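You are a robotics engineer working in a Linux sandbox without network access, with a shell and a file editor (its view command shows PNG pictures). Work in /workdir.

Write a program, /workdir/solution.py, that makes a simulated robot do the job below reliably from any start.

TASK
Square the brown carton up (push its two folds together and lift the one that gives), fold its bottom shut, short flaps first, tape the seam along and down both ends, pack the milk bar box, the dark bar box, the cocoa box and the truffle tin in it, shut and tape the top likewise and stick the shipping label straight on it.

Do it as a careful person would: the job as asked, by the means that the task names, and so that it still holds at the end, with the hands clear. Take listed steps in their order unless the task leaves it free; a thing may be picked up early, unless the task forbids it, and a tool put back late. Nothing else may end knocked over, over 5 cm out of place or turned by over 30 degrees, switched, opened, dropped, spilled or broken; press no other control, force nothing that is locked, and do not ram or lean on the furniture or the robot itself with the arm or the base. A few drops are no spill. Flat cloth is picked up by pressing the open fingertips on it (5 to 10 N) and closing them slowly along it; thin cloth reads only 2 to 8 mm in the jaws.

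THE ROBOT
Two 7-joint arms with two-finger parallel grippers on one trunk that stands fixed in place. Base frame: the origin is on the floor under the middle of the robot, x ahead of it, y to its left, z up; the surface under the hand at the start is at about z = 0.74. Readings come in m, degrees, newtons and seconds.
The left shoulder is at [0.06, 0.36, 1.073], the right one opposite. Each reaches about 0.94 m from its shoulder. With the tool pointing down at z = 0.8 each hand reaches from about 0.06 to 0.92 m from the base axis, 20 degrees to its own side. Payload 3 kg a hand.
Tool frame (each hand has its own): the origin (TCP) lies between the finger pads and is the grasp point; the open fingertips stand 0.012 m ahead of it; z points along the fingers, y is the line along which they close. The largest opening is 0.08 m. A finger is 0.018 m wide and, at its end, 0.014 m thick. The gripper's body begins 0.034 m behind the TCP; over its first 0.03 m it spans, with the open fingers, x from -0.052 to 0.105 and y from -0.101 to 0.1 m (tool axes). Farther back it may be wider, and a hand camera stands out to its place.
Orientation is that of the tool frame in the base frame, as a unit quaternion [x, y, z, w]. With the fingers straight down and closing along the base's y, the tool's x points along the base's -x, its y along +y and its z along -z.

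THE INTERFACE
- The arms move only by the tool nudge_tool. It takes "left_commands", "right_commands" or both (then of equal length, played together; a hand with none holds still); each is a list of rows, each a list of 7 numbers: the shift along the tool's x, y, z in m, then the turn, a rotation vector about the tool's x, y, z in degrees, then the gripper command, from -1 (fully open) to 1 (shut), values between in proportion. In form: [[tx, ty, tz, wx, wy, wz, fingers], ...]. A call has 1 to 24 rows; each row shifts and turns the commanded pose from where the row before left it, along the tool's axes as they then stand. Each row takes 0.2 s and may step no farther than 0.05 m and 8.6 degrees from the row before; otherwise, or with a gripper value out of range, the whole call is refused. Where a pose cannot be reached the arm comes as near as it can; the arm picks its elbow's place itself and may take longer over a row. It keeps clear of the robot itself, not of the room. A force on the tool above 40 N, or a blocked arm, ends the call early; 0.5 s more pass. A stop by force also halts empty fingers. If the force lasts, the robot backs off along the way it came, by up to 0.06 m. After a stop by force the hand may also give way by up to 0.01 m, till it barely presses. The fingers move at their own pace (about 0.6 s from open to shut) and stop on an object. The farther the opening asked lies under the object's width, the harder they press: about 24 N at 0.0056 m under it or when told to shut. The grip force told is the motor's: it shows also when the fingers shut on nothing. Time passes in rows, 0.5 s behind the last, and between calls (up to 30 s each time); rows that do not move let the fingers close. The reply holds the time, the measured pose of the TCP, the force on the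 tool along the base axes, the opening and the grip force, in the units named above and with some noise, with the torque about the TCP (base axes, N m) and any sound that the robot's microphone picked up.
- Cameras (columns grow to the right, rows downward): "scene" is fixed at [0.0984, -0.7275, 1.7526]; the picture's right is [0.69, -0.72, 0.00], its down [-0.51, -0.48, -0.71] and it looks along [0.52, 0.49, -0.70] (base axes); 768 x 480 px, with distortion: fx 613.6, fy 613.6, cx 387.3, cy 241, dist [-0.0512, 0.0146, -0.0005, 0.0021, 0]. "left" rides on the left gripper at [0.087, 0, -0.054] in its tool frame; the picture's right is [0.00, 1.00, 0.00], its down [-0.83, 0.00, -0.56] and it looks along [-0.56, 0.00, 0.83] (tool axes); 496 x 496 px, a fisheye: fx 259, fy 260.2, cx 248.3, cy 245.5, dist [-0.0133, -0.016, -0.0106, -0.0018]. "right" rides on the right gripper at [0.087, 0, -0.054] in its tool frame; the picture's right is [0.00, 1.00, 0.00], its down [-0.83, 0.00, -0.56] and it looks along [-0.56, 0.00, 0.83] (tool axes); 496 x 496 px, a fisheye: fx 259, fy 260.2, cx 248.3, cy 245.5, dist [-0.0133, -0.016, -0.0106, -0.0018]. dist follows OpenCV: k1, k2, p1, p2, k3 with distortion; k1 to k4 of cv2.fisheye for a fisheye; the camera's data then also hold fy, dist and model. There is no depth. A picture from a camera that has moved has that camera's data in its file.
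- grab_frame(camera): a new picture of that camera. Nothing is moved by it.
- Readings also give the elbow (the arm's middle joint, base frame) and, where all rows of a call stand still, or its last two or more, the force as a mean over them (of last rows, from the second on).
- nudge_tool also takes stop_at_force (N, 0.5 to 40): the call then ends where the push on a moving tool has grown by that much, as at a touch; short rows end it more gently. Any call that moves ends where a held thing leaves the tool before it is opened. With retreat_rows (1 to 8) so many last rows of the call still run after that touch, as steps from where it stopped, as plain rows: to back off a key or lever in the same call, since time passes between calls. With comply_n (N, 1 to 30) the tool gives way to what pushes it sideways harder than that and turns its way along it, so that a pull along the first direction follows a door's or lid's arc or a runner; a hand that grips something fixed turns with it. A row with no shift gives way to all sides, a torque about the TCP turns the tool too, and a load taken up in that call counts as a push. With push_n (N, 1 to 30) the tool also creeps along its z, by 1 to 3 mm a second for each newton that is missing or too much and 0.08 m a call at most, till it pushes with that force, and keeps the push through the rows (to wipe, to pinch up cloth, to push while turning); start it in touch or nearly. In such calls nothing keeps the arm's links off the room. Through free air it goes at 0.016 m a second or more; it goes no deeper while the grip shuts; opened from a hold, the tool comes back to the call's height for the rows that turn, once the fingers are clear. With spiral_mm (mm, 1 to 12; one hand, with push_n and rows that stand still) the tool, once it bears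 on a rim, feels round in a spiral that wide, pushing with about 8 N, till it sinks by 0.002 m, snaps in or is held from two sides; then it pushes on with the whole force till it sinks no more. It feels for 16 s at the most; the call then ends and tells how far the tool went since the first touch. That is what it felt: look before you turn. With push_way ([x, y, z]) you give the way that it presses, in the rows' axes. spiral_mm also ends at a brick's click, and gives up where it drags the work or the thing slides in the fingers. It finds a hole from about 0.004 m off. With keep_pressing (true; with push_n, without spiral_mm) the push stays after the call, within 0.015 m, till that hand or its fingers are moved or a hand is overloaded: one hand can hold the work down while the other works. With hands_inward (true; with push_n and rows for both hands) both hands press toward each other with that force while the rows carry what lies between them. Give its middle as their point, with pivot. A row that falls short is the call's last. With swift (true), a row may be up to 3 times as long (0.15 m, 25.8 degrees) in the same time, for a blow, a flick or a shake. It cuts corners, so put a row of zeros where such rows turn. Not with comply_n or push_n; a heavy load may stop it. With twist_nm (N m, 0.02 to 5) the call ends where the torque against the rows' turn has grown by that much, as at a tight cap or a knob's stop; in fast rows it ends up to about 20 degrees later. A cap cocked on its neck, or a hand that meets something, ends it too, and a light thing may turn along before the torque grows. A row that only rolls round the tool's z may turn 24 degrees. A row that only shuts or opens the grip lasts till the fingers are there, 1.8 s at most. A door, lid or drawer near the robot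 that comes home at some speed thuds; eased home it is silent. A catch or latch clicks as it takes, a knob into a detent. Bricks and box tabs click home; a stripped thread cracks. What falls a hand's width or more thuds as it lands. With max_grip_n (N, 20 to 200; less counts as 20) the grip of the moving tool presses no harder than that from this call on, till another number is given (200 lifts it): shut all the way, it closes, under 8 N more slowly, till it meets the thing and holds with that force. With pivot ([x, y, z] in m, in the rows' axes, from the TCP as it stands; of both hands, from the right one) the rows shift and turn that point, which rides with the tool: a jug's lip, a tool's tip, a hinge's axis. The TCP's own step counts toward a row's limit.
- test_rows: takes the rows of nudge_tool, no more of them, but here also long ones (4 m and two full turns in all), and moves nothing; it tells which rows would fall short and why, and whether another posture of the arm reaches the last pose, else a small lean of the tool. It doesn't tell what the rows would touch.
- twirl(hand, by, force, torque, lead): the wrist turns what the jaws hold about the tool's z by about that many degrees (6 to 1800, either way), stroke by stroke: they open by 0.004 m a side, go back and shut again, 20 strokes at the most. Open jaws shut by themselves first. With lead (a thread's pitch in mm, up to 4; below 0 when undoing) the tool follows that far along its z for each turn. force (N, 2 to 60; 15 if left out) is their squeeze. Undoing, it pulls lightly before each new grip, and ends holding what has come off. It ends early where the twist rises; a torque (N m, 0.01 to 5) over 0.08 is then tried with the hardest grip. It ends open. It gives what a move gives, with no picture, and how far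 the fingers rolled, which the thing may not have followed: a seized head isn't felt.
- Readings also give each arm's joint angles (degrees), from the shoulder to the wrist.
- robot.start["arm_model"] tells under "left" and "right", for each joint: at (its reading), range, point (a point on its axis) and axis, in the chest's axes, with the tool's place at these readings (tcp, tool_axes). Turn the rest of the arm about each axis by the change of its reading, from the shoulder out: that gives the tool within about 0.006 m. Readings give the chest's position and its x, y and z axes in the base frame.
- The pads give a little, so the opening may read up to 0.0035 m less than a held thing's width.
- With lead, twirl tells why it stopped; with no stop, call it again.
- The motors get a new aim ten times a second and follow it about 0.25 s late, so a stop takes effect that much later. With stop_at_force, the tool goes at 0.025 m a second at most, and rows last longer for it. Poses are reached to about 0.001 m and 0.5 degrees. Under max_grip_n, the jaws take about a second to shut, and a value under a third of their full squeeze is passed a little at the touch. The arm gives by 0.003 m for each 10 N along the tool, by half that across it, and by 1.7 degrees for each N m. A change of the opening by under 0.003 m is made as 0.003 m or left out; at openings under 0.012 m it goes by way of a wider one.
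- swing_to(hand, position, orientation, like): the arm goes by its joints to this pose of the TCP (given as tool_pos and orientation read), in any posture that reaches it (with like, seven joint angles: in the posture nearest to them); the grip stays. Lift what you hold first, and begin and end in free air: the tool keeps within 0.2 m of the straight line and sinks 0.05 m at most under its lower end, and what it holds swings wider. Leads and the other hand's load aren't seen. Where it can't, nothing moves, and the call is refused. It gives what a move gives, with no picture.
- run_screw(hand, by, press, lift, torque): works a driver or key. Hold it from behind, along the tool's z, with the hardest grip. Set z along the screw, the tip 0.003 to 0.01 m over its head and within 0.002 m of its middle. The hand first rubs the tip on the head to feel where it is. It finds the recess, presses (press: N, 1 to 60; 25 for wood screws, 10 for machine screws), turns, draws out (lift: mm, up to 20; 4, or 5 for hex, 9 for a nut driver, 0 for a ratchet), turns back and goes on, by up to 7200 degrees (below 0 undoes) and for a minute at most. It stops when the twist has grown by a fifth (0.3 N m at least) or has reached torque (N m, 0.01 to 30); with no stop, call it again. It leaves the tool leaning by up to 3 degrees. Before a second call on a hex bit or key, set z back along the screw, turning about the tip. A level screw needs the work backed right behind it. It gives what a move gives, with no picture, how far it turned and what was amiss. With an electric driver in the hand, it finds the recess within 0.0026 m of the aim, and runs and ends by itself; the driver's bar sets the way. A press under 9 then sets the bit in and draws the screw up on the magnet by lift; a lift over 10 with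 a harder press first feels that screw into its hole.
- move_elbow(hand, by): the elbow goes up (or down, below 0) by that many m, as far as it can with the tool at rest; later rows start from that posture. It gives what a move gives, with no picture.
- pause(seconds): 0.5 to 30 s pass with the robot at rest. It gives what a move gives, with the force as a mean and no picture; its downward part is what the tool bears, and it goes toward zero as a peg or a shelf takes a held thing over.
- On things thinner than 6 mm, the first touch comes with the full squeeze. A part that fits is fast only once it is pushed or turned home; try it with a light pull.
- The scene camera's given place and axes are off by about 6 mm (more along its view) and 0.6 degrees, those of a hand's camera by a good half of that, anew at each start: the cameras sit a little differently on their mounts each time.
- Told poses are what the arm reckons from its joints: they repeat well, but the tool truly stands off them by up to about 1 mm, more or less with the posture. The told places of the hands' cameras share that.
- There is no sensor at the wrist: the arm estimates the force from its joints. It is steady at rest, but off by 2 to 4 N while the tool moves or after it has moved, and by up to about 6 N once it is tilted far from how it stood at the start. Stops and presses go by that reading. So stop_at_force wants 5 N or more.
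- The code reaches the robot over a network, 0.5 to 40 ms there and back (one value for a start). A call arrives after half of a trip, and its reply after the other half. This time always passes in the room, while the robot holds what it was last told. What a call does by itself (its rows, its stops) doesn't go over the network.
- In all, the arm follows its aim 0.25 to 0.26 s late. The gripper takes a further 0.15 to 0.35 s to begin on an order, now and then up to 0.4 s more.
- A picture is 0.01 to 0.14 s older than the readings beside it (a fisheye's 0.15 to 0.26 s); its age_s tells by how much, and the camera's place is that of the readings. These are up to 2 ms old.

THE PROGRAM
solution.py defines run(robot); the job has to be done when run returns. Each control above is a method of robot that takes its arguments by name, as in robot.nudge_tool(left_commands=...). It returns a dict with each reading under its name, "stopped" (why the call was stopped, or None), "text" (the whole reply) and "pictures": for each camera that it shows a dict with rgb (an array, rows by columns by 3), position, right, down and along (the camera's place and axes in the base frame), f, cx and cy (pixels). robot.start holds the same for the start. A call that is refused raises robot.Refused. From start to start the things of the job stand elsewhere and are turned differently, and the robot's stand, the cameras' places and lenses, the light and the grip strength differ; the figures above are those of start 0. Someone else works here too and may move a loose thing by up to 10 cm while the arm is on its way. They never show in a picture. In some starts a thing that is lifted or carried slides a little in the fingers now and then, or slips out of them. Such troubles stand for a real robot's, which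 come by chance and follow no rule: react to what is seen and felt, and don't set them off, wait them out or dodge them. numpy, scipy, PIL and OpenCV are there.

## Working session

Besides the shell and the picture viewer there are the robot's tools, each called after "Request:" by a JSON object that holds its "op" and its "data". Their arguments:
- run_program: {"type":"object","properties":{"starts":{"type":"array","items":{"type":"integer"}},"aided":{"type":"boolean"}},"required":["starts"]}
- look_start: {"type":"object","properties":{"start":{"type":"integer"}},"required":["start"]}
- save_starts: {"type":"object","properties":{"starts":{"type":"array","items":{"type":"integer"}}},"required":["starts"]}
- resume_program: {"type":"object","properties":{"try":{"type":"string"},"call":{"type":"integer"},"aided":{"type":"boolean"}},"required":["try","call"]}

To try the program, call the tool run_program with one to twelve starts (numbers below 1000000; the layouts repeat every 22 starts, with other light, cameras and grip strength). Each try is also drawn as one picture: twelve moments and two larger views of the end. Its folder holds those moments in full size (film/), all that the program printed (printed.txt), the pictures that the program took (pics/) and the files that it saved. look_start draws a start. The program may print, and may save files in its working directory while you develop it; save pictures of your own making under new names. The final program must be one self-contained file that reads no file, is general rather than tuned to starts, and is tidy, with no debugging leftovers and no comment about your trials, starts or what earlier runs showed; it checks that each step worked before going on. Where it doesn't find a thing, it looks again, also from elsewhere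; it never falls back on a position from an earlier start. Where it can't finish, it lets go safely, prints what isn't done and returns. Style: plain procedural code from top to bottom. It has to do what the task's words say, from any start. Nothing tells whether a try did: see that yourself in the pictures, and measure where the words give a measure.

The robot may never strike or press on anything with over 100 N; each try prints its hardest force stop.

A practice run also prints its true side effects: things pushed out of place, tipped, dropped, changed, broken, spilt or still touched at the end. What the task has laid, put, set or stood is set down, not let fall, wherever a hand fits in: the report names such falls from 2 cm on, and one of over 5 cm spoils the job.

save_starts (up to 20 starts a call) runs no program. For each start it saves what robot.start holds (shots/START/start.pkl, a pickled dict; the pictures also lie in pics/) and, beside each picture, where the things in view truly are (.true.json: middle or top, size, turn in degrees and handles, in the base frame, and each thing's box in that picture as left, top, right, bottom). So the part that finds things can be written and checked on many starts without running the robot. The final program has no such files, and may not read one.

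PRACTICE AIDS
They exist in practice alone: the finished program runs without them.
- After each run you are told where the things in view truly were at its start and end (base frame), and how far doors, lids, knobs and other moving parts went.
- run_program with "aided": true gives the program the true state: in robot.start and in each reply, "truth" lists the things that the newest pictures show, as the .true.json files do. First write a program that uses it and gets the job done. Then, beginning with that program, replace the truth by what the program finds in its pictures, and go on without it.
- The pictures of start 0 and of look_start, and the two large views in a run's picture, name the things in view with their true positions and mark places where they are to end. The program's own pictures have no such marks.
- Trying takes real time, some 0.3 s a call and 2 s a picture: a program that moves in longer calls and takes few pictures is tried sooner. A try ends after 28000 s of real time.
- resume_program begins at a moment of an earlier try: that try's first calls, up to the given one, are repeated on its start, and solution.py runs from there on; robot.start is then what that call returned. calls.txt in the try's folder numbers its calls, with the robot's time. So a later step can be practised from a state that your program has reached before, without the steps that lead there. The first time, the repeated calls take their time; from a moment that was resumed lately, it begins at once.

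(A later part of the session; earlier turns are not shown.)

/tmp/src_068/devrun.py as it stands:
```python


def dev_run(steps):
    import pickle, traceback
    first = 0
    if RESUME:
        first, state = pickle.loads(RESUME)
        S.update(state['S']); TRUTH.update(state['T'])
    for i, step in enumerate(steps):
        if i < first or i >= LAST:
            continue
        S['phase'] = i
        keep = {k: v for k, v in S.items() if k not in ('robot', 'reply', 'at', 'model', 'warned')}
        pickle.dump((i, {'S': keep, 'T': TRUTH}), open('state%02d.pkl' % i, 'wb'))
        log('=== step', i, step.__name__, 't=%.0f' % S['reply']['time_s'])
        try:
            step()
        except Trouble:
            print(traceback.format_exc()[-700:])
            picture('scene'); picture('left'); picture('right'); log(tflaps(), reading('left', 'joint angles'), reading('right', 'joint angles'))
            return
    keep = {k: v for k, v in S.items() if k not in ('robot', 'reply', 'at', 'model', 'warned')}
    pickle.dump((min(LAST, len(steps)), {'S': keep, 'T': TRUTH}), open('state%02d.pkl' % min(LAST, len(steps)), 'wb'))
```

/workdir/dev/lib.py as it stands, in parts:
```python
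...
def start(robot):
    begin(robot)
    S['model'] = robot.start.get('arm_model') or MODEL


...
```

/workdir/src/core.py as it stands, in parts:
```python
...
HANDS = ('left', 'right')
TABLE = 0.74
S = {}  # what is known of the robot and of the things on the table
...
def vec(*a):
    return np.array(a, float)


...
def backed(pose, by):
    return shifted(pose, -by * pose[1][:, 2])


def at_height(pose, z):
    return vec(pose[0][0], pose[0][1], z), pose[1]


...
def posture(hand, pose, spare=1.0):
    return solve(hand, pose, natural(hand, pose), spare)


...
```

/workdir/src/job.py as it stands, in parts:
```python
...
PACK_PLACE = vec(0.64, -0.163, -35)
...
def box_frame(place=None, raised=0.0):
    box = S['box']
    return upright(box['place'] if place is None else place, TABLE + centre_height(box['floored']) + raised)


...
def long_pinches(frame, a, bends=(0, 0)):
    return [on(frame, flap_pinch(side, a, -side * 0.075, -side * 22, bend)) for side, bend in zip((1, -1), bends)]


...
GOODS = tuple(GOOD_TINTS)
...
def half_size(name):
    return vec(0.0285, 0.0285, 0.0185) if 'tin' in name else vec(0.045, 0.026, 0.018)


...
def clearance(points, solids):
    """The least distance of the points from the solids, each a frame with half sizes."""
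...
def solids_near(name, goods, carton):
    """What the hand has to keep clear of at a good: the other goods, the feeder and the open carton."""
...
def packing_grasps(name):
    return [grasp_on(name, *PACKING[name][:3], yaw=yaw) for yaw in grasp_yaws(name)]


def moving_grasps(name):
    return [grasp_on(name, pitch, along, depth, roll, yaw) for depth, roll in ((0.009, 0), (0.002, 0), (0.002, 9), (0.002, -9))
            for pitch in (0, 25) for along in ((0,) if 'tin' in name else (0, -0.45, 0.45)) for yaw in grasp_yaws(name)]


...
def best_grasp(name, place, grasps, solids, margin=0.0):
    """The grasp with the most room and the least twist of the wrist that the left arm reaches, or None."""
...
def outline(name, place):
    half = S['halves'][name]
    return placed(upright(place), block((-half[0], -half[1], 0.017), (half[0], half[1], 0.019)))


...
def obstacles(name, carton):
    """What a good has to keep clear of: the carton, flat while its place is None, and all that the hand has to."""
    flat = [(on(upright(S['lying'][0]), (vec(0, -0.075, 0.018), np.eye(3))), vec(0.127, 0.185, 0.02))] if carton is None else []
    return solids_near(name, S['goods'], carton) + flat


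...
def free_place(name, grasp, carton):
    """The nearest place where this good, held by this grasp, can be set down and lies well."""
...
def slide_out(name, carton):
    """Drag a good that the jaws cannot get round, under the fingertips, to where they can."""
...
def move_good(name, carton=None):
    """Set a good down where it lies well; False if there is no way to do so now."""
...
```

```bash
cd /workdir; cat src/vision.py
```

```text
# ---------------------------------------------------------------- pictures

# A colour's hue and its spread in degrees, its least saturation, and a mix of red, green and blue that shows its edges.
TINTS = {'board': (60, 28, 0.2, (1, 0, -1)), 'orange': (55, 22, 0.55, (1, 0, -1)), 'green': (116, 25, 0.45, (0, 1, -1)),
         'blue': (-95, 35, 0.25, (-0.5, -0.5, 1)), 'red': (0, 24, 0.45, (1, -0.5, -0.5))}


def grid(*ranges):
    return np.stack(np.meshgrid(*ranges, indexing='ij'), -1).reshape(-1, len(ranges))


def placed(frame, points):
    return points @ frame[1].T + frame[0]


def brick(low, high):
    return grid(*zip(low, high))


def drum(x, y, radius, low, high):
    return np.array([(x + radius * cos(a), y + radius * sin(a), z) for a in range(0, 360, 18) for z in (low, high)])


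def eye(view):
    """The camera's true pose: the told one, corrected for how it sits on its mount."""
    return on(view['pose'], S['mounts'][view['hand']])


def project(view, points):
    p, R = eye(view)
    d = (points - p) @ R
    radius = np.hypot(d[..., 0], d[..., 1]) + 1e-9
    angle = np.minimum(np.arctan2(radius, d[..., 2]), 1.3)
    scale = angle * np.polyval([*view['dist'][::-1], 1], angle ** 2) / radius
    return d[..., :2] * scale[..., None] * view['focus'] + view['centre']


def sample(image, pixels):
    return map_coordinates(image, [pixels[..., 1], pixels[..., 0]], order=1)


def rim(view, solid):
    """The corners, in order, that make up a convex solid's outline."""
    p = eye(view)[0]
    along = unit(solid.mean(0) - p)
    d = (solid - p) @ axes(along, np.cross(along, vec(0.3, 0.5, 0.81)))
    return cv2.convexHull((1000 * d[:, :2] / np.maximum(d[:, 2:], 0.005)).astype(np.float32), returnPoints=False)[:, 0]


def paint(view, solids):
    image = np.zeros(view['rgb'].shape[:2], np.uint8)
    for solid in solids:
        loop = solid[rim(view, solid)]
        loop = loop[:, None] + (np.roll(loop, -1, 0) - loop)[:, None] * np.linspace(0, 0.8, 5)[:, None]
        cv2.fillPoly(image, [np.round(project(view, loop.reshape(-1, 3)) * 16).astype(np.int32)], 1, shift=4)
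    return image.astype(np.float32)


def make_view(hand, shot, tool, opening):
    """A picture with its colours set against the table's grey and the hand's own parts masked."""
    rgb = shot['rgb'].astype(np.float32)
    view = {'hand': hand, 'rgb': rgb, 'focus': vec(shot['f'], shot['fy']), 'centre': vec(shot['cx'], shot['cy']), 'dist': shot['dist'],
            'pose': (vec(*shot['position']), np.column_stack([shot['right'], shot['down'], shot['along']])), 'tool': tool, 'tints': {}}
    own = [brick((-0.02, -0.101, -0.06), (0.02, 0.101, -0.033))]
    for side in (1, -1):
        inner = side * (opening / 2 - 0.001)
        own += [np.vstack([brick((-0.01, inner, -0.008), (0.01, inner + side * 0.016, 0.013)),
                           brick((-0.011, inner + side * 0.008, -0.034), (0.011, inner + side * 0.028, -0.02))])]
    rows, columns = np.indices(rgb.shape[:2])
    lit = np.hypot(columns - shot['cx'], rows - shot['cy']) < 1.03 * shot['f']
    hidden = cv2.dilate(paint(view, [placed(tool, solid) for solid in own]), np.ones((5, 5)))
    view['free'] = (lit & (hidden == 0) & (np.cumsum(hidden, 0) < 60)).astype(np.float32)
    pixels = project(view, grid(span(0.6, 0.95, 0.01), span(-0.8, 0.25, 0.01), [TABLE]))
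    table = np.column_stack([sample(rgb[..., i], pixels) for i in range(3)])[sample(view['free'], pixels) > 0.9] + 1
    chroma = -np.diff(np.log(table))
    if hand not in S['greys']:
        cast = np.zeros(2)
        for limit in (0.3, 0.12, 0.06):
            off = np.linalg.norm(chroma - cast, axis=1)
            plain = off <= max(limit, np.quantile(off, 0.1))
            cast = np.median(chroma[plain], 0)
        S['greys'][hand] = cast, np.median(table[plain, 1])
    cast, level = S['greys'][hand]
    level = np.median(np.r_[table[np.linalg.norm(chroma - cast, axis=1) < 0.06, 1], np.full(100, level)])
    view['rgb'] = rgb / (level * np.exp(vec(cast[0], 0, -cast[1]))).astype(np.float32)
    return view


def picture(hand):
    call('pause', seconds=0.5)
    shot = call('grab_frame', camera=hand)['pictures'][hand]
    keep_shot(hand, shot)  # DEV
    return make_view(hand, shot, S['at'][hand], float(reading(hand, 'finger_gap')))


def tinted(view, tint):
    """Where a view has this colour, and a signal whose steepest fall marks the colour's edge."""
    if tint not in view['tints']:
        rgb = cv2.GaussianBlur(view['rgb'], (0, 0), 0.8)
        if tint == 'white':
            signal = cv2.morphologyEx(rgb.min(2), cv2.MORPH_CLOSE, np.ones((7, 7)))
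            mask = signal > 1.3
        else:
            hue, spread, least, mix = TINTS[tint]
            a, b = np.moveaxis(-np.diff(np.log(rgb + 0.05)), 2, 0)
            mask = (np.hypot(a, b) > least) & (a * cos(hue) + b * sin(hue) > np.hypot(a, b) * cos(spread))
            signal = rgb @ np.float32(mix)
        view['tints'][tint] = mask * view['free'], signal
    return view['tints'][tint]


# ---------------------------------------------------------------- fitting shapes to pictures

def match_edges(view, tint, solids, reach):
    """Points on the solids' common outline, each with its normal and the colour's edge that lies on it, if any."""
    ends, shares, first = [], [], 0
    corners = np.vstack(solids)
    pixels = project(view, corners)
    zoom = max(1, 0.35 / np.linalg.norm(corners.mean(0) - view['pose'][0]))
    for solid in solids:
        loop = first + rim(view, solid)
        for i, j in zip(loop, np.roll(loop, -1)):
            count = int(np.linalg.norm(pixels[i] - pixels[j]) / (4 * zoom) + 0.6)
            ends += [(i, j)] * count
            shares += [(k + 0.5) / count for k in range(count)]
        first += len(solid)
    mix = np.zeros((len(ends), len(corners)))
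    ends, shares = np.array(ends, int).reshape(-1, 2), np.array(shares)
    mix[np.arange(len(ends))[:, None], ends] = np.column_stack([1 - shares, shares])
    at = project(view, mix @ corners)
    along = unit(project(view, mix @ corners + 0.01 * (corners[ends[:, 1]] - corners[ends[:, 0]])) - at + 1e-9)
    normal = zoom * np.column_stack([along[:, 1], -along[:, 0]])
    shown = (sample(paint(view, solids), at + 2.5 * normal) < 0.3) & (
        sample(view['free'], at[:, None] + vec(-3, 3)[:, None] * normal[:, None]).min(1) > 0.9)
    mix, at, normal = mix[shown], at[shown], normal[shown]
    steps = np.arange(-reach - 4, reach + 4.1, 0.5)
    mask, signal = (sample(image, at[:, None] + steps[:, None] * normal[:, None]) for image in tinted(view, tint))
    fall = np.maximum(signal[:, :-4] - signal[:, 4:], 0)
    merit = fall[:, 6:-6] * (mask[:, 4:-12] + mask[:, 7:-9] > 0.8) * (mask[:, 16:] < 0.5) / (1 + (steps[8:-8] / reach) ** 2)
    window = merit.argmax(1)[:, None] + 6 + np.arange(-3, 4)
    weights = np.take_along_axis(fall, window, 1) ** 2 + 1e-9
    offset = (weights * steps[window + 2]).sum(1) / weights.sum(1)
    found = merit.max(1, initial=0) > 0.025
    return mix[found], normal[found] / zoom ** 2, (at + offset[:, None] * normal)[found], len(at)


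def edge_misses(views, solids, matches):
    """How many pixels the outline lies off its edges, but for what a blurred lens adds all round."""
    corners = np.vstack(solids)
    misses = np.concatenate([((project(view, mix @ corners) - target) * normal).sum(1)
                             for view, (mix, normal, target, _) in zip(views, matches)])
    return misses - 0.7 * np.clip(misses, -2, 2).sum() / max(len(misses), 1)


def fit(views, tint, shape, start, slack, reaches=(10, 5, 3)):
    """Adjust a shape's parameters until its outline lies on the colour's edges; also returns the share that does."""
    x = start
    for reach in reaches:
        matches = [match_edges(view, tint, shape(x), reach) for view in views]
        x = least_squares(lambda x: np.r_[edge_misses(views, shape(x), matches), (x - start) / slack], x, x_scale=slack,
                          f_scale=reach / 4, loss='soft_l1' if reach > 3 else 'cauchy', xtol=1e-5, ftol=1e-4).x
    return x, (np.abs(edge_misses(views, shape(x), matches)) < 1.5).sum() / max(12, sum(match[3] for match in matches))


def share(views, tint, points):
    """The share of the points, in their last axis, that show the colour."""
    seen = coloured = 0
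    for view in views:
        pixels = project(view, points)
        seen = seen + sample(view['free'], pixels).sum(-1)
        coloured = coloured + sample(tinted(view, tint)[0], pixels).sum(-1)
    return coloured / np.maximum(seen, 0.3 * points.shape[-2])


def filled(views, tint, solid):
    """How much of a solid shows the colour, in the view that has most of it."""
    return max(sample(tinted(view, tint)[0], project(view, 0.7 * solid + 0.3 * solid.mean(0))).mean() for view in views)


def search(views, tint, solids, places):
    """Of the places (x, y, yaw), those where the solids best fill, and do not exceed, a patch of the colour."""
    def scores(points, places):
        turn = np.exp(1j * np.radians(places[:, 2:])) * (points[:, 0] + 1j * points[:, 1])
        world = np.stack([turn.real + places[:, :1], turn.imag + places[:, 1:2], np.broadcast_to(points[:, 2], turn.shape)], -1)
        return share(views, tint, world)

    dice, corners = np.random.default_rng(0), np.vstack(solids)
    inner = np.array([dice.dirichlet(np.full(len(solid), 1.5 / len(solid))) @ solid for solid in solids * 60][:60])
    ways = np.array([vec(cos(a), sin(a), 0) for a in range(0, 3600, 137)])
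    loop = corners[cv2.convexHull(np.float32(1000 * corners[:, :2]), returnPoints=False)[:, 0]]
    loop = np.vstack([loop + (np.roll(loop, 1, 0) - loop) * k for k in (0, 0.25, 0.5, 0.75)])
    outward = unit((loop - corners.mean(0)) * vec(1, 1, 0))
    outer = (loop + 0.022 * outward)[(ways @ outward.T).argmax(1)]
    for count in (8, 60):
        places = places[np.argsort(0.6 * scores(outer[:count], places) - scores(inner[:count], places))[:1500]]
    ranked, best = places, []
    while len(ranked) and len(best) < 4:
        best.append(ranked[0])
        ranked = ranked[(np.abs(ranked - ranked[0]) > (0.025, 0.025, 25)).any(1)]
    return best


def locate(views, tint, shape, guess, places, rest=(), slack=()):
    """Fit a shape at its guessed place, else wherever its colour shows among the places.

    Its parameters are its place and then the rest, each of which may be off by about its slack.
    Returns them, or None if it is not seen, and the share of its outline that is."""
    slack = np.r_[0.02, 0.02, 12, slack]
    best = (None, 0) if guess is None else fit(views, tint, shape, np.r_[guess, rest], slack)
    if best[1] < 0.75:
        for place in search(views, tint, shape(np.r_[0, 0, 0, rest]), places):
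            best = max(best, fit(views, tint, shape, np.r_[place, rest], slack, (10, 8, 5, 3)), key=lambda result: result[1])
            if best[1] > 0.75:
                break
    S['support'] = best[1]  # DEV
    return best if best[1] > 0.45 else (None, 0)


# ---------------------------------------------------------------- what the things look like

SIDES = (-X, X, Y, -Y)


def flap_solid(side, a, angle, end=1):
    """A flap of the carton, opened to the angle a, on the wall at that side and on its upper (1) or lower (-1) end."""
    cross = vec(cos(a), sin(a), 0)
    if side[0]:
        out = side[0] * vec(sin(a), -cos(a), 0)
        root, half = side * 0.11 + 0.0018 * out + end * 0.047 * Z, 0.0735 * cross
    else:
        out = side
        root, half = side[1] * 0.075 * cross + 0.0018 * out + end * 0.051 * Z, 0.109 * X
    along, normal = end * cos(angle) * Z - sin(angle) * out, cos(angle) * out + end * sin(angle) * Z
    return root + brick((-1, 0, -0.0018), (1, 0.075, 0.0018)) @ np.array([half, along, normal])


def carton_solids(frame, a, upper, lower):
    """The walls as one solid, and the flaps at both ends."""
    cross, out = vec(cos(a), sin(a), 0), vec(sin(a), -cos(a), 0)
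    walls = [u * 0.11 * X + v * 0.075 * cross + w * Z + 0.0036 * skin
             for u, v, w in grid((1, -1), (1, -1), (0.0515, -0.0515)) for skin in (v * Y, u * out)]
    flaps = [flap_solid(side, a, angle, end) for end, angles in ((1, upper), (-1, lower)) for side, angle in zip(SIDES, angles)]
    return [placed(frame, solid) for solid in [np.array(walls)] + flaps]


def lying_shape(x):
    return carton_solids(lying_frame(x[:3], x[3]), x[3], np.zeros(4), np.zeros(4))


def good_shape(name):
    half = S['halves'][name]
    solid = drum(0, 0, half[0], 0.008, half[2] - 0.001) if 'tin' in name else brick(-half, half)
    return lambda x: [placed(good_frame(name, x), solid + half[2] * Z)]


def gun_handle():
    return np.vstack([brick((-0.153, -0.024, -0.014), (-0.025, -0.008, 0.014)), brick((-0.15, -0.027, -0.014), (-0.028, -0.005, 0.014)),
                      brick((-0.15, -0.024, -0.017), (-0.028, -0.008, 0.017))])


def gun_shape(lie):
    """Its red parts: the handle, and as much of the roll's hub as shows when it lies this way."""
    handle, hub = gun_handle(), drum(0.038, 0.01, 0.0345, 0.024 * cos(lie), 0.026 * cos(lie))
    short = np.minimum(handle, (-0.036, 1, 1))
    solids = {0: (handle, hub), 180: (short, np.maximum(hub[hub[:, 1] > 0.02], (-1, 0.022, -1)))}.get(lie, [handle])
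    return lambda x: [placed(gun_frame(x, lie), solid) for solid in solids]


def label_shape(height):
    return lambda x: [placed(upright(x, height), brick((-0.057, -0.038, 0), (0.057, 0.038, 0.0002)))]


def box_shape(floored):
    return lambda x: carton_solids(upright(x, TABLE + centre_height(floored)), x[3], x[4:], np.full(4, 90 * floored))


# ---------------------------------------------------------------- finding the things

def find_pads(views):
    """The middles of the two black finger pads, which stay dark whatever lies behind them in the views."""
    brightest = cv2.GaussianBlur(np.max([view['rgb'].mean(2) for view in views], 0), (0, 0), 1)
    _, _, sizes, middles = cv2.connectedComponentsWithStats((brightest < 0.75).astype(np.uint8))
    middles = middles[(sizes[:, 4] > 1000) & (sizes[:, 4] < 2100)]
    pads = placed(views[0]['tool'], np.array([(0, 0.0442, 0.003), (0, -0.0442, 0.003)]))
    return [(pad, middle) for pad in pads for middle in middles if np.linalg.norm(project(views[0], pad) - middle) < 30]


def calibrate(views, things):
    """Find how a camera sits on its mount, from its finger pads and from things (tint, shape, place) seen in its views."""
    def misses(x):
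        S['mounts'][views[0]['hand']] = x[:3], Rotation.from_rotvec(x[3:6]).as_matrix()
        errors = [0.5 * (x - start) / slack] + [0.5 * (project(views[0], pad) - middle) for pad, middle in pads] * 50
        for (_, shape, _), place, matched in zip(things, x[6:].reshape(-1, 3), matches):
            errors.append(edge_misses(views, shape(place), matched))
        return np.concatenate(errors)

    pads, things = find_pads(views), [thing for thing in things if thing[2] is not None]
    x = start = np.concatenate([np.zeros(6)] + [place for _, _, place in things])
    slack = np.r_[0.0025, 0.0025, 0.003, 0.006, 0.006, 0.006, np.tile((0.02, 0.02, 12), len(things))]
    for reach in (5, 3):
        matches = [[match_edges(view, tint, shape(place), reach) for view in views]
                   for (tint, shape, _), place in zip(things, x[6:].reshape(-1, 3))]
        x = least_squares(misses, x, x_scale=slack, loss='soft_l1', f_scale=0.7, ftol=1e-4).x
        misses(x)
    log('mount', views[0]['hand'], (x[:6] * [1e3, 1e3, 1e3, 57.3, 57.3, 57.3]).round(1), len(pads), len(things))  # DEV


def find_edges(views):
    """The table's near edge (x) and its left one (y): where other greys than its own begin."""
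    def edge(steps, points):
        other = seen = 0
        for view in views:
            pixels = project(view, points)
            rgb, free = np.stack([sample(view['rgb'][..., i], pixels) for i in range(3)]), sample(view['free'], pixels)
            other = other + (free * (np.abs(rgb.mean(0) - 1.05) > 0.35) * (np.ptp(rgb, axis=0) < 0.25)).sum(1)
            seen = seen + free.sum(1)
        return steps[np.cumprod(other < 0.65 * seen)[1:].sum()]

    xs, ys = span(0.66, 0.45, 0.004), span(0.15, 0.55, 0.004)
    return (edge(xs, grid(xs, span(-0.1, 0.25, 0.01), [TABLE]).reshape(len(xs), -1, 3)),
            edge(ys, grid(span(0.6, 0.98, 0.01), ys, [TABLE]).reshape(-1, len(ys), 3).swapaxes(0, 1)))


def places_in(xs, ys, yaws):
    return grid(span(*xs, 0.015), span(*ys, 0.015), yaws)


def find_lying(views, place, a):
    """The place of the carton that lies on a wall, and the angle to which it is opened."""
    x = locate(views, 'board', lying_shape, place, places_in((0.55, 0.92), (-0.42, 0.1), span(-60, 68, 8)), a, 6)[0]
    return None if x is None else (x[:3], x[3])


def likely_flaps(views, shape, x):
    """The flaps' angles that best explain the carton's colour in the views."""
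    x, angles = x.copy(), span(-90, 90, 8)
    for i in range(4, 8):
        scores = -4 * np.abs(angles - x[i])
        trials = [shape(np.r_[x[:i], angle, x[i + 1:]]) for angle in angles]
        for view in views:
            gain = (2 * tinted(view, 'board')[0] - view['free']) * (1 - paint(view, trials[0][:i - 3] + trials[0][i - 2:]))
            scores = scores + [(gain * paint(view, [solids[i - 3]])).sum() for solids in trials]
        if abs(angles[scores.argmax()] - x[i]) > 10:
            x[i] = angles[scores.argmax()]
    return x[4:]


def find_box(views, box):
    """The standing carton's place, skew and flaps, from what they are expected to be."""
    shape, slack = box_shape(box['floored']), vec(3, 6, 6, 6, 6)
    places = places_in((0.52, 0.88), (-0.4, 0.02), box['place'][2] + span(-60, 60, 10))
    x, best = np.r_[box['place'], box['a'], box['flaps']], 0
    for _ in range(3):
        found, support = locate(views, 'board', shape, x[:3], places, x[3:], slack)
        if support > best:
            x, best, box = found, support, dict(box, place=found[:3], a=found[3], flaps=found[4:])
        elif best:
            break
        flaps = likely_flaps(views, shape, x)
        if (flaps == x[4:]).all():
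            break
        x = np.r_[x[:4], flaps]
    S['support'] = best  # DEV
    return box if best else None


def good_places(name):
    return places_in((0.52, 1.0), (-0.25, 0.48), [0] if 'tin' in name else range(0, 180, 15))


def find_good(views, name, guess=None):
    place, prop = (None, ()) if guess is None else (guess[:3], guess[3:])
    place = locate(views, GOOD_TINTS[name], lambda x: good_shape(name)(np.r_[x, prop]), place, good_places(name))[0]
    return None if place is None else np.r_[place, prop]


def find_fallen(views, name):
    """The place of a good that may have come down on any face, or be propped on something; notes how it lies."""
    def trial(order, up):
        S['halves'][name] = half_size(name)[list(order)]
        prop = () if up is None else (up, 0, 0)
        place, support = locate(views, GOOD_TINTS[name], good_shape(name), None, good_places(name), prop, (0.01, 12, 12)[:len(prop)])
        log('fallen', order, up, place, 'q%.2f' % support)  # DEV
        return support - (0.05 + 0.002 * np.abs(place[4:]).max() if prop and support else 0), place, S['halves'][name]

    orders = [(0, 1, 2)] if 'tin' in name else [(0, 1, 2), (0, 2, 1), (1, 2, 0)]
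    _, place, S['halves'][name] = max((trial(order, up) for order in orders for up in (None, 0.01, 0.036)), key=lambda result: result[0])
    return place


def find_gun(views, guess=None):
    """The gun's place and how it lies."""
    def handle(x):
        return [placed(upright(x, TABLE + 0.025), gun_handle() + vec(0.089, 0.016, 0))]

    def guesses():
        yield from [guess] if guess else []
        for middle in search(views, 'red', handle(np.zeros(3)), places_in((0.52, 1.04), (-0.95, 0.05), range(0, 180, 10))):
            middle = fit(views, 'red', handle, middle, slack)[0]
            for lie, turn in grid(list(GUN_LIES), (0, 180)):
                yaw = (middle[2] + turn + 180) % 360 - 180
                x, y, z = placed(gun_frame((0, 0, yaw), lie), vec(-0.092, -0.016, 0))
                camera = eye(views[0])[0]
                spot = camera[:2] + (middle[:2] - camera[:2]) * (camera[2] - z) / (camera[2] - TABLE - 0.025)
                yield vec(spot[0] - x, spot[1] - y, yaw), lie

    slack, best = vec(0.02, 0.02, 12), (0.62, None)
    for place, lie in guesses():
        place, support = fit(views, 'red', gun_shape(lie), place, slack, (10, 8, 5, 3))
        fills = [filled(views, 'red', solid) for solid in gun_shape(lie)(place)]
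        if lie % 180:
            fills.append(2.2 * filled(views, 'orange', placed(gun_frame(place, lie), drum(0.038, 0.01, 0.06, -0.02, 0.02))))
            support *= 0.85
        support *= min(0.8, *fills) / 0.8
        best = max(best, (support, (place, lie)), key=lambda result: result[0])
        S['support'] = best[0]  # DEV
        if support > 0.8:
            break
    return best[1]


def find_label(views, guess=None):
    return locate(views, 'white', label_shape(TABLE + 0.075), guess, places_in((0.74, 1.0), (-0.15, 0.35), range(-60, 61, 10)))[0]


def find_stuck_label(views, guess):
    places = places_in(guess[0] + vec(-0.09, 0.09), guess[1] + vec(-0.09, 0.09), range(-90, 90, 10))
    return locate(views, 'white', label_shape(TABLE + 0.105), guess, places)[0]


def share_inside(view, name):
    """The share of the carton's inside that shows a good's colour."""
    points = grid(span(-0.1, 0.1, 0.005), span(-0.065, 0.065, 0.005), [0.0])
    return share([view], GOOD_TINTS[name], placed(box_frame(), points))


def bare_stretches(view):
    """The stretches of the seam and the near wall whose colour is no deeper than that of the board beside them."""
    def depth(across):
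        pixels = project(view, placed(box_frame(), spots[:, None] + across[:, None] * Y))
        red, blue = (sample(view['rgb'][..., i], pixels).mean(1) + 0.05 for i in (0, 2))
        return np.log(red / blue)

    spots = np.array([(SEAM * (5.5 - i) / 12, 0, 0.0528) for i in range(12)] + [(-0.114, 0, 0.042 - 0.018 * i) for i in range(3)])
    return set(3 + np.flatnonzero(depth(span(-0.014, 0.014, 0.004)) - depth(span(0.036, 0.06, 0.004)) < 0.28))
```

```bash
cd /workdir; cp -r src /tmp/src_bak5; cat /tmp/ed1.py; cat /tmp/t62.py | head -30; cat dev/vt.py; cat dev/sumry.sh; ls runs | tail -15; ls runs/094_start54 | head -30
```

```text
import re
def sub(path, old, new, count=1):
    s=open(path).read()
    assert s.count(old)>=1, (path, old[:60])
    assert count!=1 or s.count(old)==1, ('multi', path, old[:60])
    open(path,'w').write(s.replace(old,new))
def between(path, start, end, new):
    s=open(path).read()
    i=s.index(start); j=s.index(end,i) if end else len(s)
    open(path,'w').write(s[:i]+new+s[j:])
C,V,J=('/workdir/src/%s.py'%n for n in ('core','vision','job'))
exec(open('/workdir/dev/vt.py').read())
st=pickle.load(open('/workdir/shots/11/start.pkl','rb'))
S['model']={h:{k:np.array(v) for k,v in st['arm_model'][h].items()} for h in HANDS}; S['chest']=vec(*st['chest position'])
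for way in (1,-1):
    for x in (-0.1,-0.13,-0.16):
        print(way,x,posture('right',on(upright(RIGHTING_PLACE),(vec(x,0,0.335),axes(vec(-sin(25),0,-cos(25)),way*Y))),0.4))
"""vision test harness"""
import sys,pickle,glob,time,numpy as np,cv2
sys.path.insert(0,'/workdir/dev')
import mont
src=lambda n:open('/workdir/src/'+n).read()
G=globals(); exec(compile(src('core.py')+src('vision.py')+src('job.py'),'v','exec'),G)
from scipy.ndimage import map_coordinates
np.set_printoptions(precision=3,suppress=True,linewidth=170)
log=lambda *a:None
def recs(run):
    out=[]
    with open(glob.glob('/workdir/runs/%s*/rec.pkl'%run)[0],'rb') as f:
        while True:
            try: out.append(pickle.load(f))
            except EOFError: break
    S['greys']={}
    for r in out:
        if r['hand'] not in S['greys']: use(r)
    return out
def reset(): S['mounts']={h:(np.zeros(3),np.eye(3)) for h in HANDS}
reset(); S['halves']={n:half_size(n) for n in GOODS}
def V(v): return make_view(v['hand'],v,v['tool'],v['jaws'])
def show(view,solids,tint,k=3,size=None,reach=3):
    px=project(view,np.vstack(solids)); c=((px.min(0)+px.max(0))/2); r=(size or (px.max(0)-px.min(0)).max()/2+14)
    k=400/(2*r); M=np.array([[k,0,200-k*c[0]],[0,k,200-k*c[1]]])
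    im=np.clip(view['rgb']*120,0,255).astype(np.uint8)[:,:,::-1].copy()
    im[view['free']==0]//=2
    im=cv2.warpAffine(im,M,(400,400),flags=cv2.INTER_CUBIC)
    mix,n,t,tot=match_edges(view,tint,solids,reach); at=project(view,mix@np.vstack(solids))
    for s in solids:
        l=s[rim(view,s)]; l=(l[:,None]+(np.roll(l,-1,0)-l)[:,None]*np.linspace(0,0.8,5)[:,None]).reshape(-1,3)
        cv2.polylines(im,[np.round((project(view,l)@M[:,:2].T+M[:,2])*16).astype(np.int32)],True,(255,255,0),1,cv2.LINE_AA,4)
    for p in t@M[:,:2].T+M[:,2]: cv2.circle(im,tuple(np.round(p*16).astype(int).tolist()),20,(255,0,255),-1,cv2.LINE_AA,4)
    return im
def out(ims,cols=3): mont.mont(ims,'/workdir/pics/m.png',cols)

def tfl(T,floored):
    n=['right top','left top','back top','front top'] if floored else ['left bottom','right bottom','back bottom','front bottom']
    return np.array([T.get('brown carton %s flap'%x,{}).get('now',np.nan) for x in n])

def use(r):
    S.update({k:v for k,v in r['state'].items() if k!='greys'}); return V(r)
#!/bin/bash
# summary of a batch: sumry.sh 074
for d in $(ls -d /workdir/runs/$1_* | sort -t t -k3 -n); do echo "-- $(basename $d): $(grep '=== step' $d/log.txt | tail -1)"; grep -h "TROUBLE\|>>\|MOVED\|NOT SEEN\|missed" $d/log.txt | grep -v "heard: snap$\|MOVED brown\|lying NOT SEEN\|MOVED.*0\.7[69][1-58]\]\|>> stopped" | cut -c1-${2:-200} | head -${3:-8}; done
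094_start52
094_start53
094_start54
094_start55
094_start56
094_start57
094_start58
094_start59
094_start60
094_start61
094_start62
094_start63
095_start52
095_start58
095_start59
calls.txt
film
film.png
log.txt
pics
printed.txt
rec.pkl
solution.py
state00.pkl
state01.pkl
state02.pkl
state03.pkl
state04.pkl
state05.pkl
state06.pkl
state07.pkl
state08.pkl
state09.pkl
state10.pkl
state11.pkl
state12.pkl
```

```bash
cd /workdir; cat > /tmp/t70.py <<'E'
exec(open('/workdir/dev/vt.py').read())
st=pickle.load(open('/workdir/shots/11/start.pkl','rb'))
S['model']={h:{k:np.array(v) for k,v in st['arm_model'][h].items()} for h in HANDS}; S['chest']=vec(*st['chest position'])
def load(run,n):
    s=pickle.load(open(glob.glob('/workdir/runs/%s/state%02d.pkl'%(run,n))[0],'rb'))
    return s
E
cat > /tmp/t71.py <<'E'
exec(open('/tmp/t70.py').read())
s=load('094_start54',12); print(type(s), list(s)[:30] if isinstance(s,dict) else len(s))
E
python3 /tmp/t71.py; cat src/devrun.py; grep -n "move\|fallen\|slide" runs/094_start54/log.txt | tail -12 | cut -c1-200
```

```text
<class 'tuple'> 2


def dev_step(i, job):
    import pickle
    if RESUME and i == 0:
        S['first'], state = pickle.loads(RESUME)
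        first = S['first']; S.update(state['S']); S['gun'] = S['gun'] and (S['gun'][0], {1: 0, -1: 180}.get(S['gun'][1], S['gun'][1])); TRUTH.update(state['T']); S['first'] = first
    if i < S.get('first', 0) or i > LAST:
        return False
    S['phase'] = i
    keep = {k: v for k, v in S.items() if k not in ('robot', 'reply', 'at', 'model', 'warned')}
    pickle.dump((i, {'S': keep, 'T': dict(TRUTH)}), open('state%02d.pkl' % i, 'wb'))
    log('=== step', i, job[i][0] if i < len(job) else 'end', 't=%.0f' % S['reply']['time_s'])
    return i < LAST


def dev_trouble():
    import traceback
    log('TROUBLE', ' < '.join('%s:%d' % (f.name, f.lineno) for f in traceback.extract_tb(__import__('sys').exc_info()[2])[::-1]), __import__('sys').exc_info()[1])
    log(dev('left'), reading('left', 'joint angles').astype(int), dev('right'), reading('right', 'joint angles').astype(int))
    if TRUTH:
        call('grab_frame', camera='scene')
        log(tflaps(), {n[:5]: (t['centre'], t.get('yaw'), t.get('tilt')) for n, t in TRUTH.items() if n in GOODS + ('red tape gun', 'brown carton')})


def gun_off():
    if TRUTH:
        picture('right')
        t = TRUTH['red tape gun']; p, R = on(S['at']['right'], (-GUN_GRASP[1].T @ GUN_GRASP[0], GUN_GRASP[1].T))
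        log('gun off', (R.T @ (t['centre'] - p) * 1e3).round(1), (R.T @ (t['handles'][0] - p) * 1e3 + (94, 16, 0)).round(1), 'g%.1f' % (reading('right', 'finger_gap') * 1e3))


def held_off(name):
    if TRUTH:
        g = grasp_on(name, *PACKING[name][:3]); p, R = on(S['at']['left'], (g[1].T @ (S['halves'][name][2] * Z - g[0]), g[1].T))
        log('held off', (R.T @ (TRUTH[name]['centre'] - p) * 1e3).round(1), 'tilt %.0f true %.0f' % (math.degrees(math.acos(R[2, 2])), TRUTH[name]['tilt']))


def hang_off():
    if TRUTH:
        call('grab_frame', camera='scene'); t = TRUTH['red tape gun']
        d = unit(vec(*t['centre']) - t['handles'][0])
        log('hang', S['at']['right'][0], 'dir', d, 'tilt', t['tilt'], 'yaw', t['yaw'], 'handle-tcp %.1f' % (1e3 * np.linalg.norm(t['handles'][0] - S['at']['right'][0])), 'age %.0f' % (S['reply']['time_s'] - t['t']), dev('right'))
52:#266 TROUBLE expect:23 < go:184 < go_one:194 < carry_gun:1290 < lay_gun:1294 < tape_seam:1407 < attempt:1889 a move was stopped: stopped in row 8 (right hand): the held thing left the tool; the com
96:#475 TROUBLE expect:23 < go:184 < go_one:194 < stow:1733 < pack:1768 < attempt:1889 a move was stopped: stopped in row 6 (left hand): the held thing left the tool; the commanded pose is now the mea
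101:#499 fallen (0, 1, 2) None [ 0.675  0.005 -6.996] q0.87
102:#499 fallen (0, 1, 2) 0.01 [  0.673  -0.003  -4.324  -0.009  16.05  -27.517] q0.77
103:#499 fallen (0, 1, 2) 0.036 [  0.677  -0.003  -6.708  -0.011   2.041 -18.579] q0.78
104:#499 move truffle tin [ 0.675  0.005 -6.996] -> None
109:#513 move truffle tin [ 0.675  0.005 -6.076] -> None
115:#527 move truffle tin [  0.673   0.011 -15.987] -> None
121:#541 move truffle tin [ 0.672  0.012 -2.504] -> None
126:#555 move truffle tin [ 0.675  0.006 -1.5  ] -> None
131:#569 move truffle tin [0.674 0.004 6.647] -> None
136:#583 move truffle tin [0.675 0.005 7.049] -> None
```

```bash
cd /workdir; cat > /tmp/t71.py <<'E'
exec(open('/tmp/t70.py').read())
s=load('094_start54',12)[1]['S']; S.update(s)
name='truffle tin'; S['goods'][name]=vec(0.675,0.005,0); carton=vec(0.641,-0.171,-37)
print(S['goods'],S['label'],S['edges'])
for c in (carton,vec(0.66,-0.26,-35)):
    t=time.time()
    g=best_grasp(name,S['goods'][name],moving_grasps(name),obstacles(name,c)); print('grasp',g is not None,time.time()-t)
    if g is not None: print(free_place(name,g,c),time.time()-t)
    print('pack',best_grasp(name,S['goods'][name],packing_grasps(name),solids_near(name,S['goods'],c)) is not None)
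for place in ((0.66,-0.26,-35),(0.64,-0.26,-35),(0.64,-0.28,-35),(0.65,-0.27,-45),(0.65,-0.27,-25),(0.63,-0.29,-35)):
    S['box']['floored']=True
    for bends in ((29,39),(0,0)):
        pair=long_pinches(box_frame(vec(*place)),89,bends)
        print(place,bends,[ [posture(h,p,0.4) is not None for p in (pose,backed(pose,.05),at_height(backed(pose,.05),TABLE+.24))] for h,pose in zip(HANDS,pair)], pair[0][0])
E
python3 /tmp/t71.py
```

```text
{'truffle tin': array([0.675, 0.005, 0.   ])} [ 0.85  -0.038 -8.927] (np.float64(0.5411320754716982), np.float64(0.32599999999999996))
grasp False 0.13413190841674805
pack False
grasp True 0.13942360877990723
[0.674 0.06  0.   ] 0.17054128646850586
pack True
(0.66, -0.26, -35) (29, 39) [[True, True, True], [True, True, True]] [ 0.661 -0.13   0.897]
(0.66, -0.26, -35) (0, 0) [[True, True, True], [True, True, True]] [ 0.644 -0.155  0.906]
(0.64, -0.26, -35) (29, 39) [[True, True, True], [True, True, True]] [ 0.641 -0.13   0.897]
(0.64, -0.26, -35) (0, 0) [[True, True, True], [True, True, True]] [ 0.624 -0.155  0.906]
(0.64, -0.28, -35) (29, 39) [[True, True, True], [True, True, True]] [ 0.641 -0.15   0.897]
(0.64, -0.28, -35) (0, 0) [[True, True, True], [True, True, True]] [ 0.624 -0.175  0.906]
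(0.65, -0.27, -45) (29, 39) [[True, True, True], [True, True, True]] [ 0.674 -0.142  0.897]
(0.65, -0.27, -45) (0, 0) [[True, True, True], [True, True, True]] [ 0.652 -0.164  0.906]
(0.65, -0.27, -25) (29, 39) [[True, True, True], [True, True, True]] [ 0.628 -0.142  0.897]
(0.65, -0.27, -25) (0, 0) [[True, True, True], [True, True, True]] [ 0.616 -0.169  0.906]
(0.63, -0.29, -35) (29, 39) [[True, True, True], [True, True, True]] [ 0.631 -0.16   0.897]
(0.63, -0.29, -35) (0, 0) [[True, True, True], [True, True, True]] [ 0.614 -0.185  0.906]
```

```bash
cd /workdir; cat > /tmp/t72.py <<'E'
exec(open('/tmp/t70.py').read())
import copy
rng=np.random.default_rng(int(sys.argv[1]))
files=sorted(glob.glob('/workdir/runs/094_*/state09.pkl')+glob.glob('/workdir/runs/094_*/state1[012].pkl')+glob.glob('/workdir/runs/078_*/state09.pkl')+glob.glob('/workdir/runs/074_*/state09.pkl'))
class Planned(Exception): pass
def travel(*a,**k): raise Planned
def can(name,c):
    if best_grasp(name,S['goods'][name],packing_grasps(name),solids_near(name,S['goods'],PACK_PLACE)) is not None: return 'pack'
    try:
        if not move_good(name,c): pass
    except Planned: return 'move'
    try: slide_out(name,c)
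    except Planned: return 'slide'
    return None
from collections import Counter
cnt=Counter(); t0=time.time()
while time.time()-t0<float(sys.argv[2]):
    f=files[rng.integers(len(files))]; s=pickle.load(open(f,'rb'))[1]['S']; S.update(s); S['halves']={n:half_size(n) for n in GOODS}
    name=list(S['goods'])[0]; start=S['goods'][name]
    path=np.array([start[:2],(0.68,0.14),(0.68,0.08),(0.66,-0.05)]); i=rng.integers(3); p=path[i]+(path[i+1]-path[i])*rng.random()+rng.normal(0,0.025,2)
    if 'tin' not in name and rng.random()<0.3: S['halves'][name]=half_size(name)[[0,2,1]]
    place=vec(*p,rng.uniform(-180,180))
    sol=solids_near(name,S['goods'],PACK_PLACE)
    if clearance(outline(name,place),sol)<0.0005 or p[0]<S['edges'][0]+0.005 or p[1]>S['edges'][1]-0.005: continue
    S['goods'][name]=place
    t=time.time(); r=can(name,PACK_PLACE); 
    if r is None: r='aside '+str(can(name,vec(0.65,-0.27,-35)))
    cnt[r]+=1
    if 'None' in r or time.time()-t>12: print(r,f[14:],name,place,S['halves'][name],'edges',np.round(S['edges'],2),'%.0fs'%(time.time()-t),flush=True)
print(cnt)
E
(python3 /tmp/t72.py 1 240 > /tmp/o1 &) ; python3 /tmp/t72.py 2 240 > /tmp/o2; sleep 20; cat /tmp/o1 /tmp/o2 | cut -c1-170 | tail -40
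```

```text
aside move 094_start63/state12.pkl truffle tin [  0.693  -0.006 -71.875] [0.029 0.029 0.018] edges [0.54 0.38] 13s
aside move 094_start60/state12.pkl truffle tin [ 0.661  0.011 32.103] [0.029 0.029 0.018] edges [0.55 0.38] 13s
aside move 094_start55/state12.pkl truffle tin [ 0.699  0.002 96.69 ] [0.029 0.029 0.018] edges [0.54 0.38] 15s
aside move 094_start55/state12.pkl truffle tin [ 0.689 -0.003 18.493] [0.029 0.029 0.018] edges [0.54 0.38] 13s
aside move 094_start60/state12.pkl truffle tin [  0.687   0.002 159.915] [0.029 0.029 0.018] edges [0.55 0.38] 13s
Counter({'pack': 190, 'aside move': 43, 'move': 40, 'slide': 9, 'aside slide': 3})
aside move 094_start60/state12.pkl truffle tin [ 0.718 -0.027 35.598] [0.029 0.029 0.018] edges [0.55 0.38] 14s
aside move 094_start63/state12.pkl truffle tin [   0.674    0.017 -170.751] [0.029 0.029 0.018] edges [0.54 0.38] 14s
Counter({'pack': 191, 'aside move': 47, 'move': 40, 'slide': 7})
```

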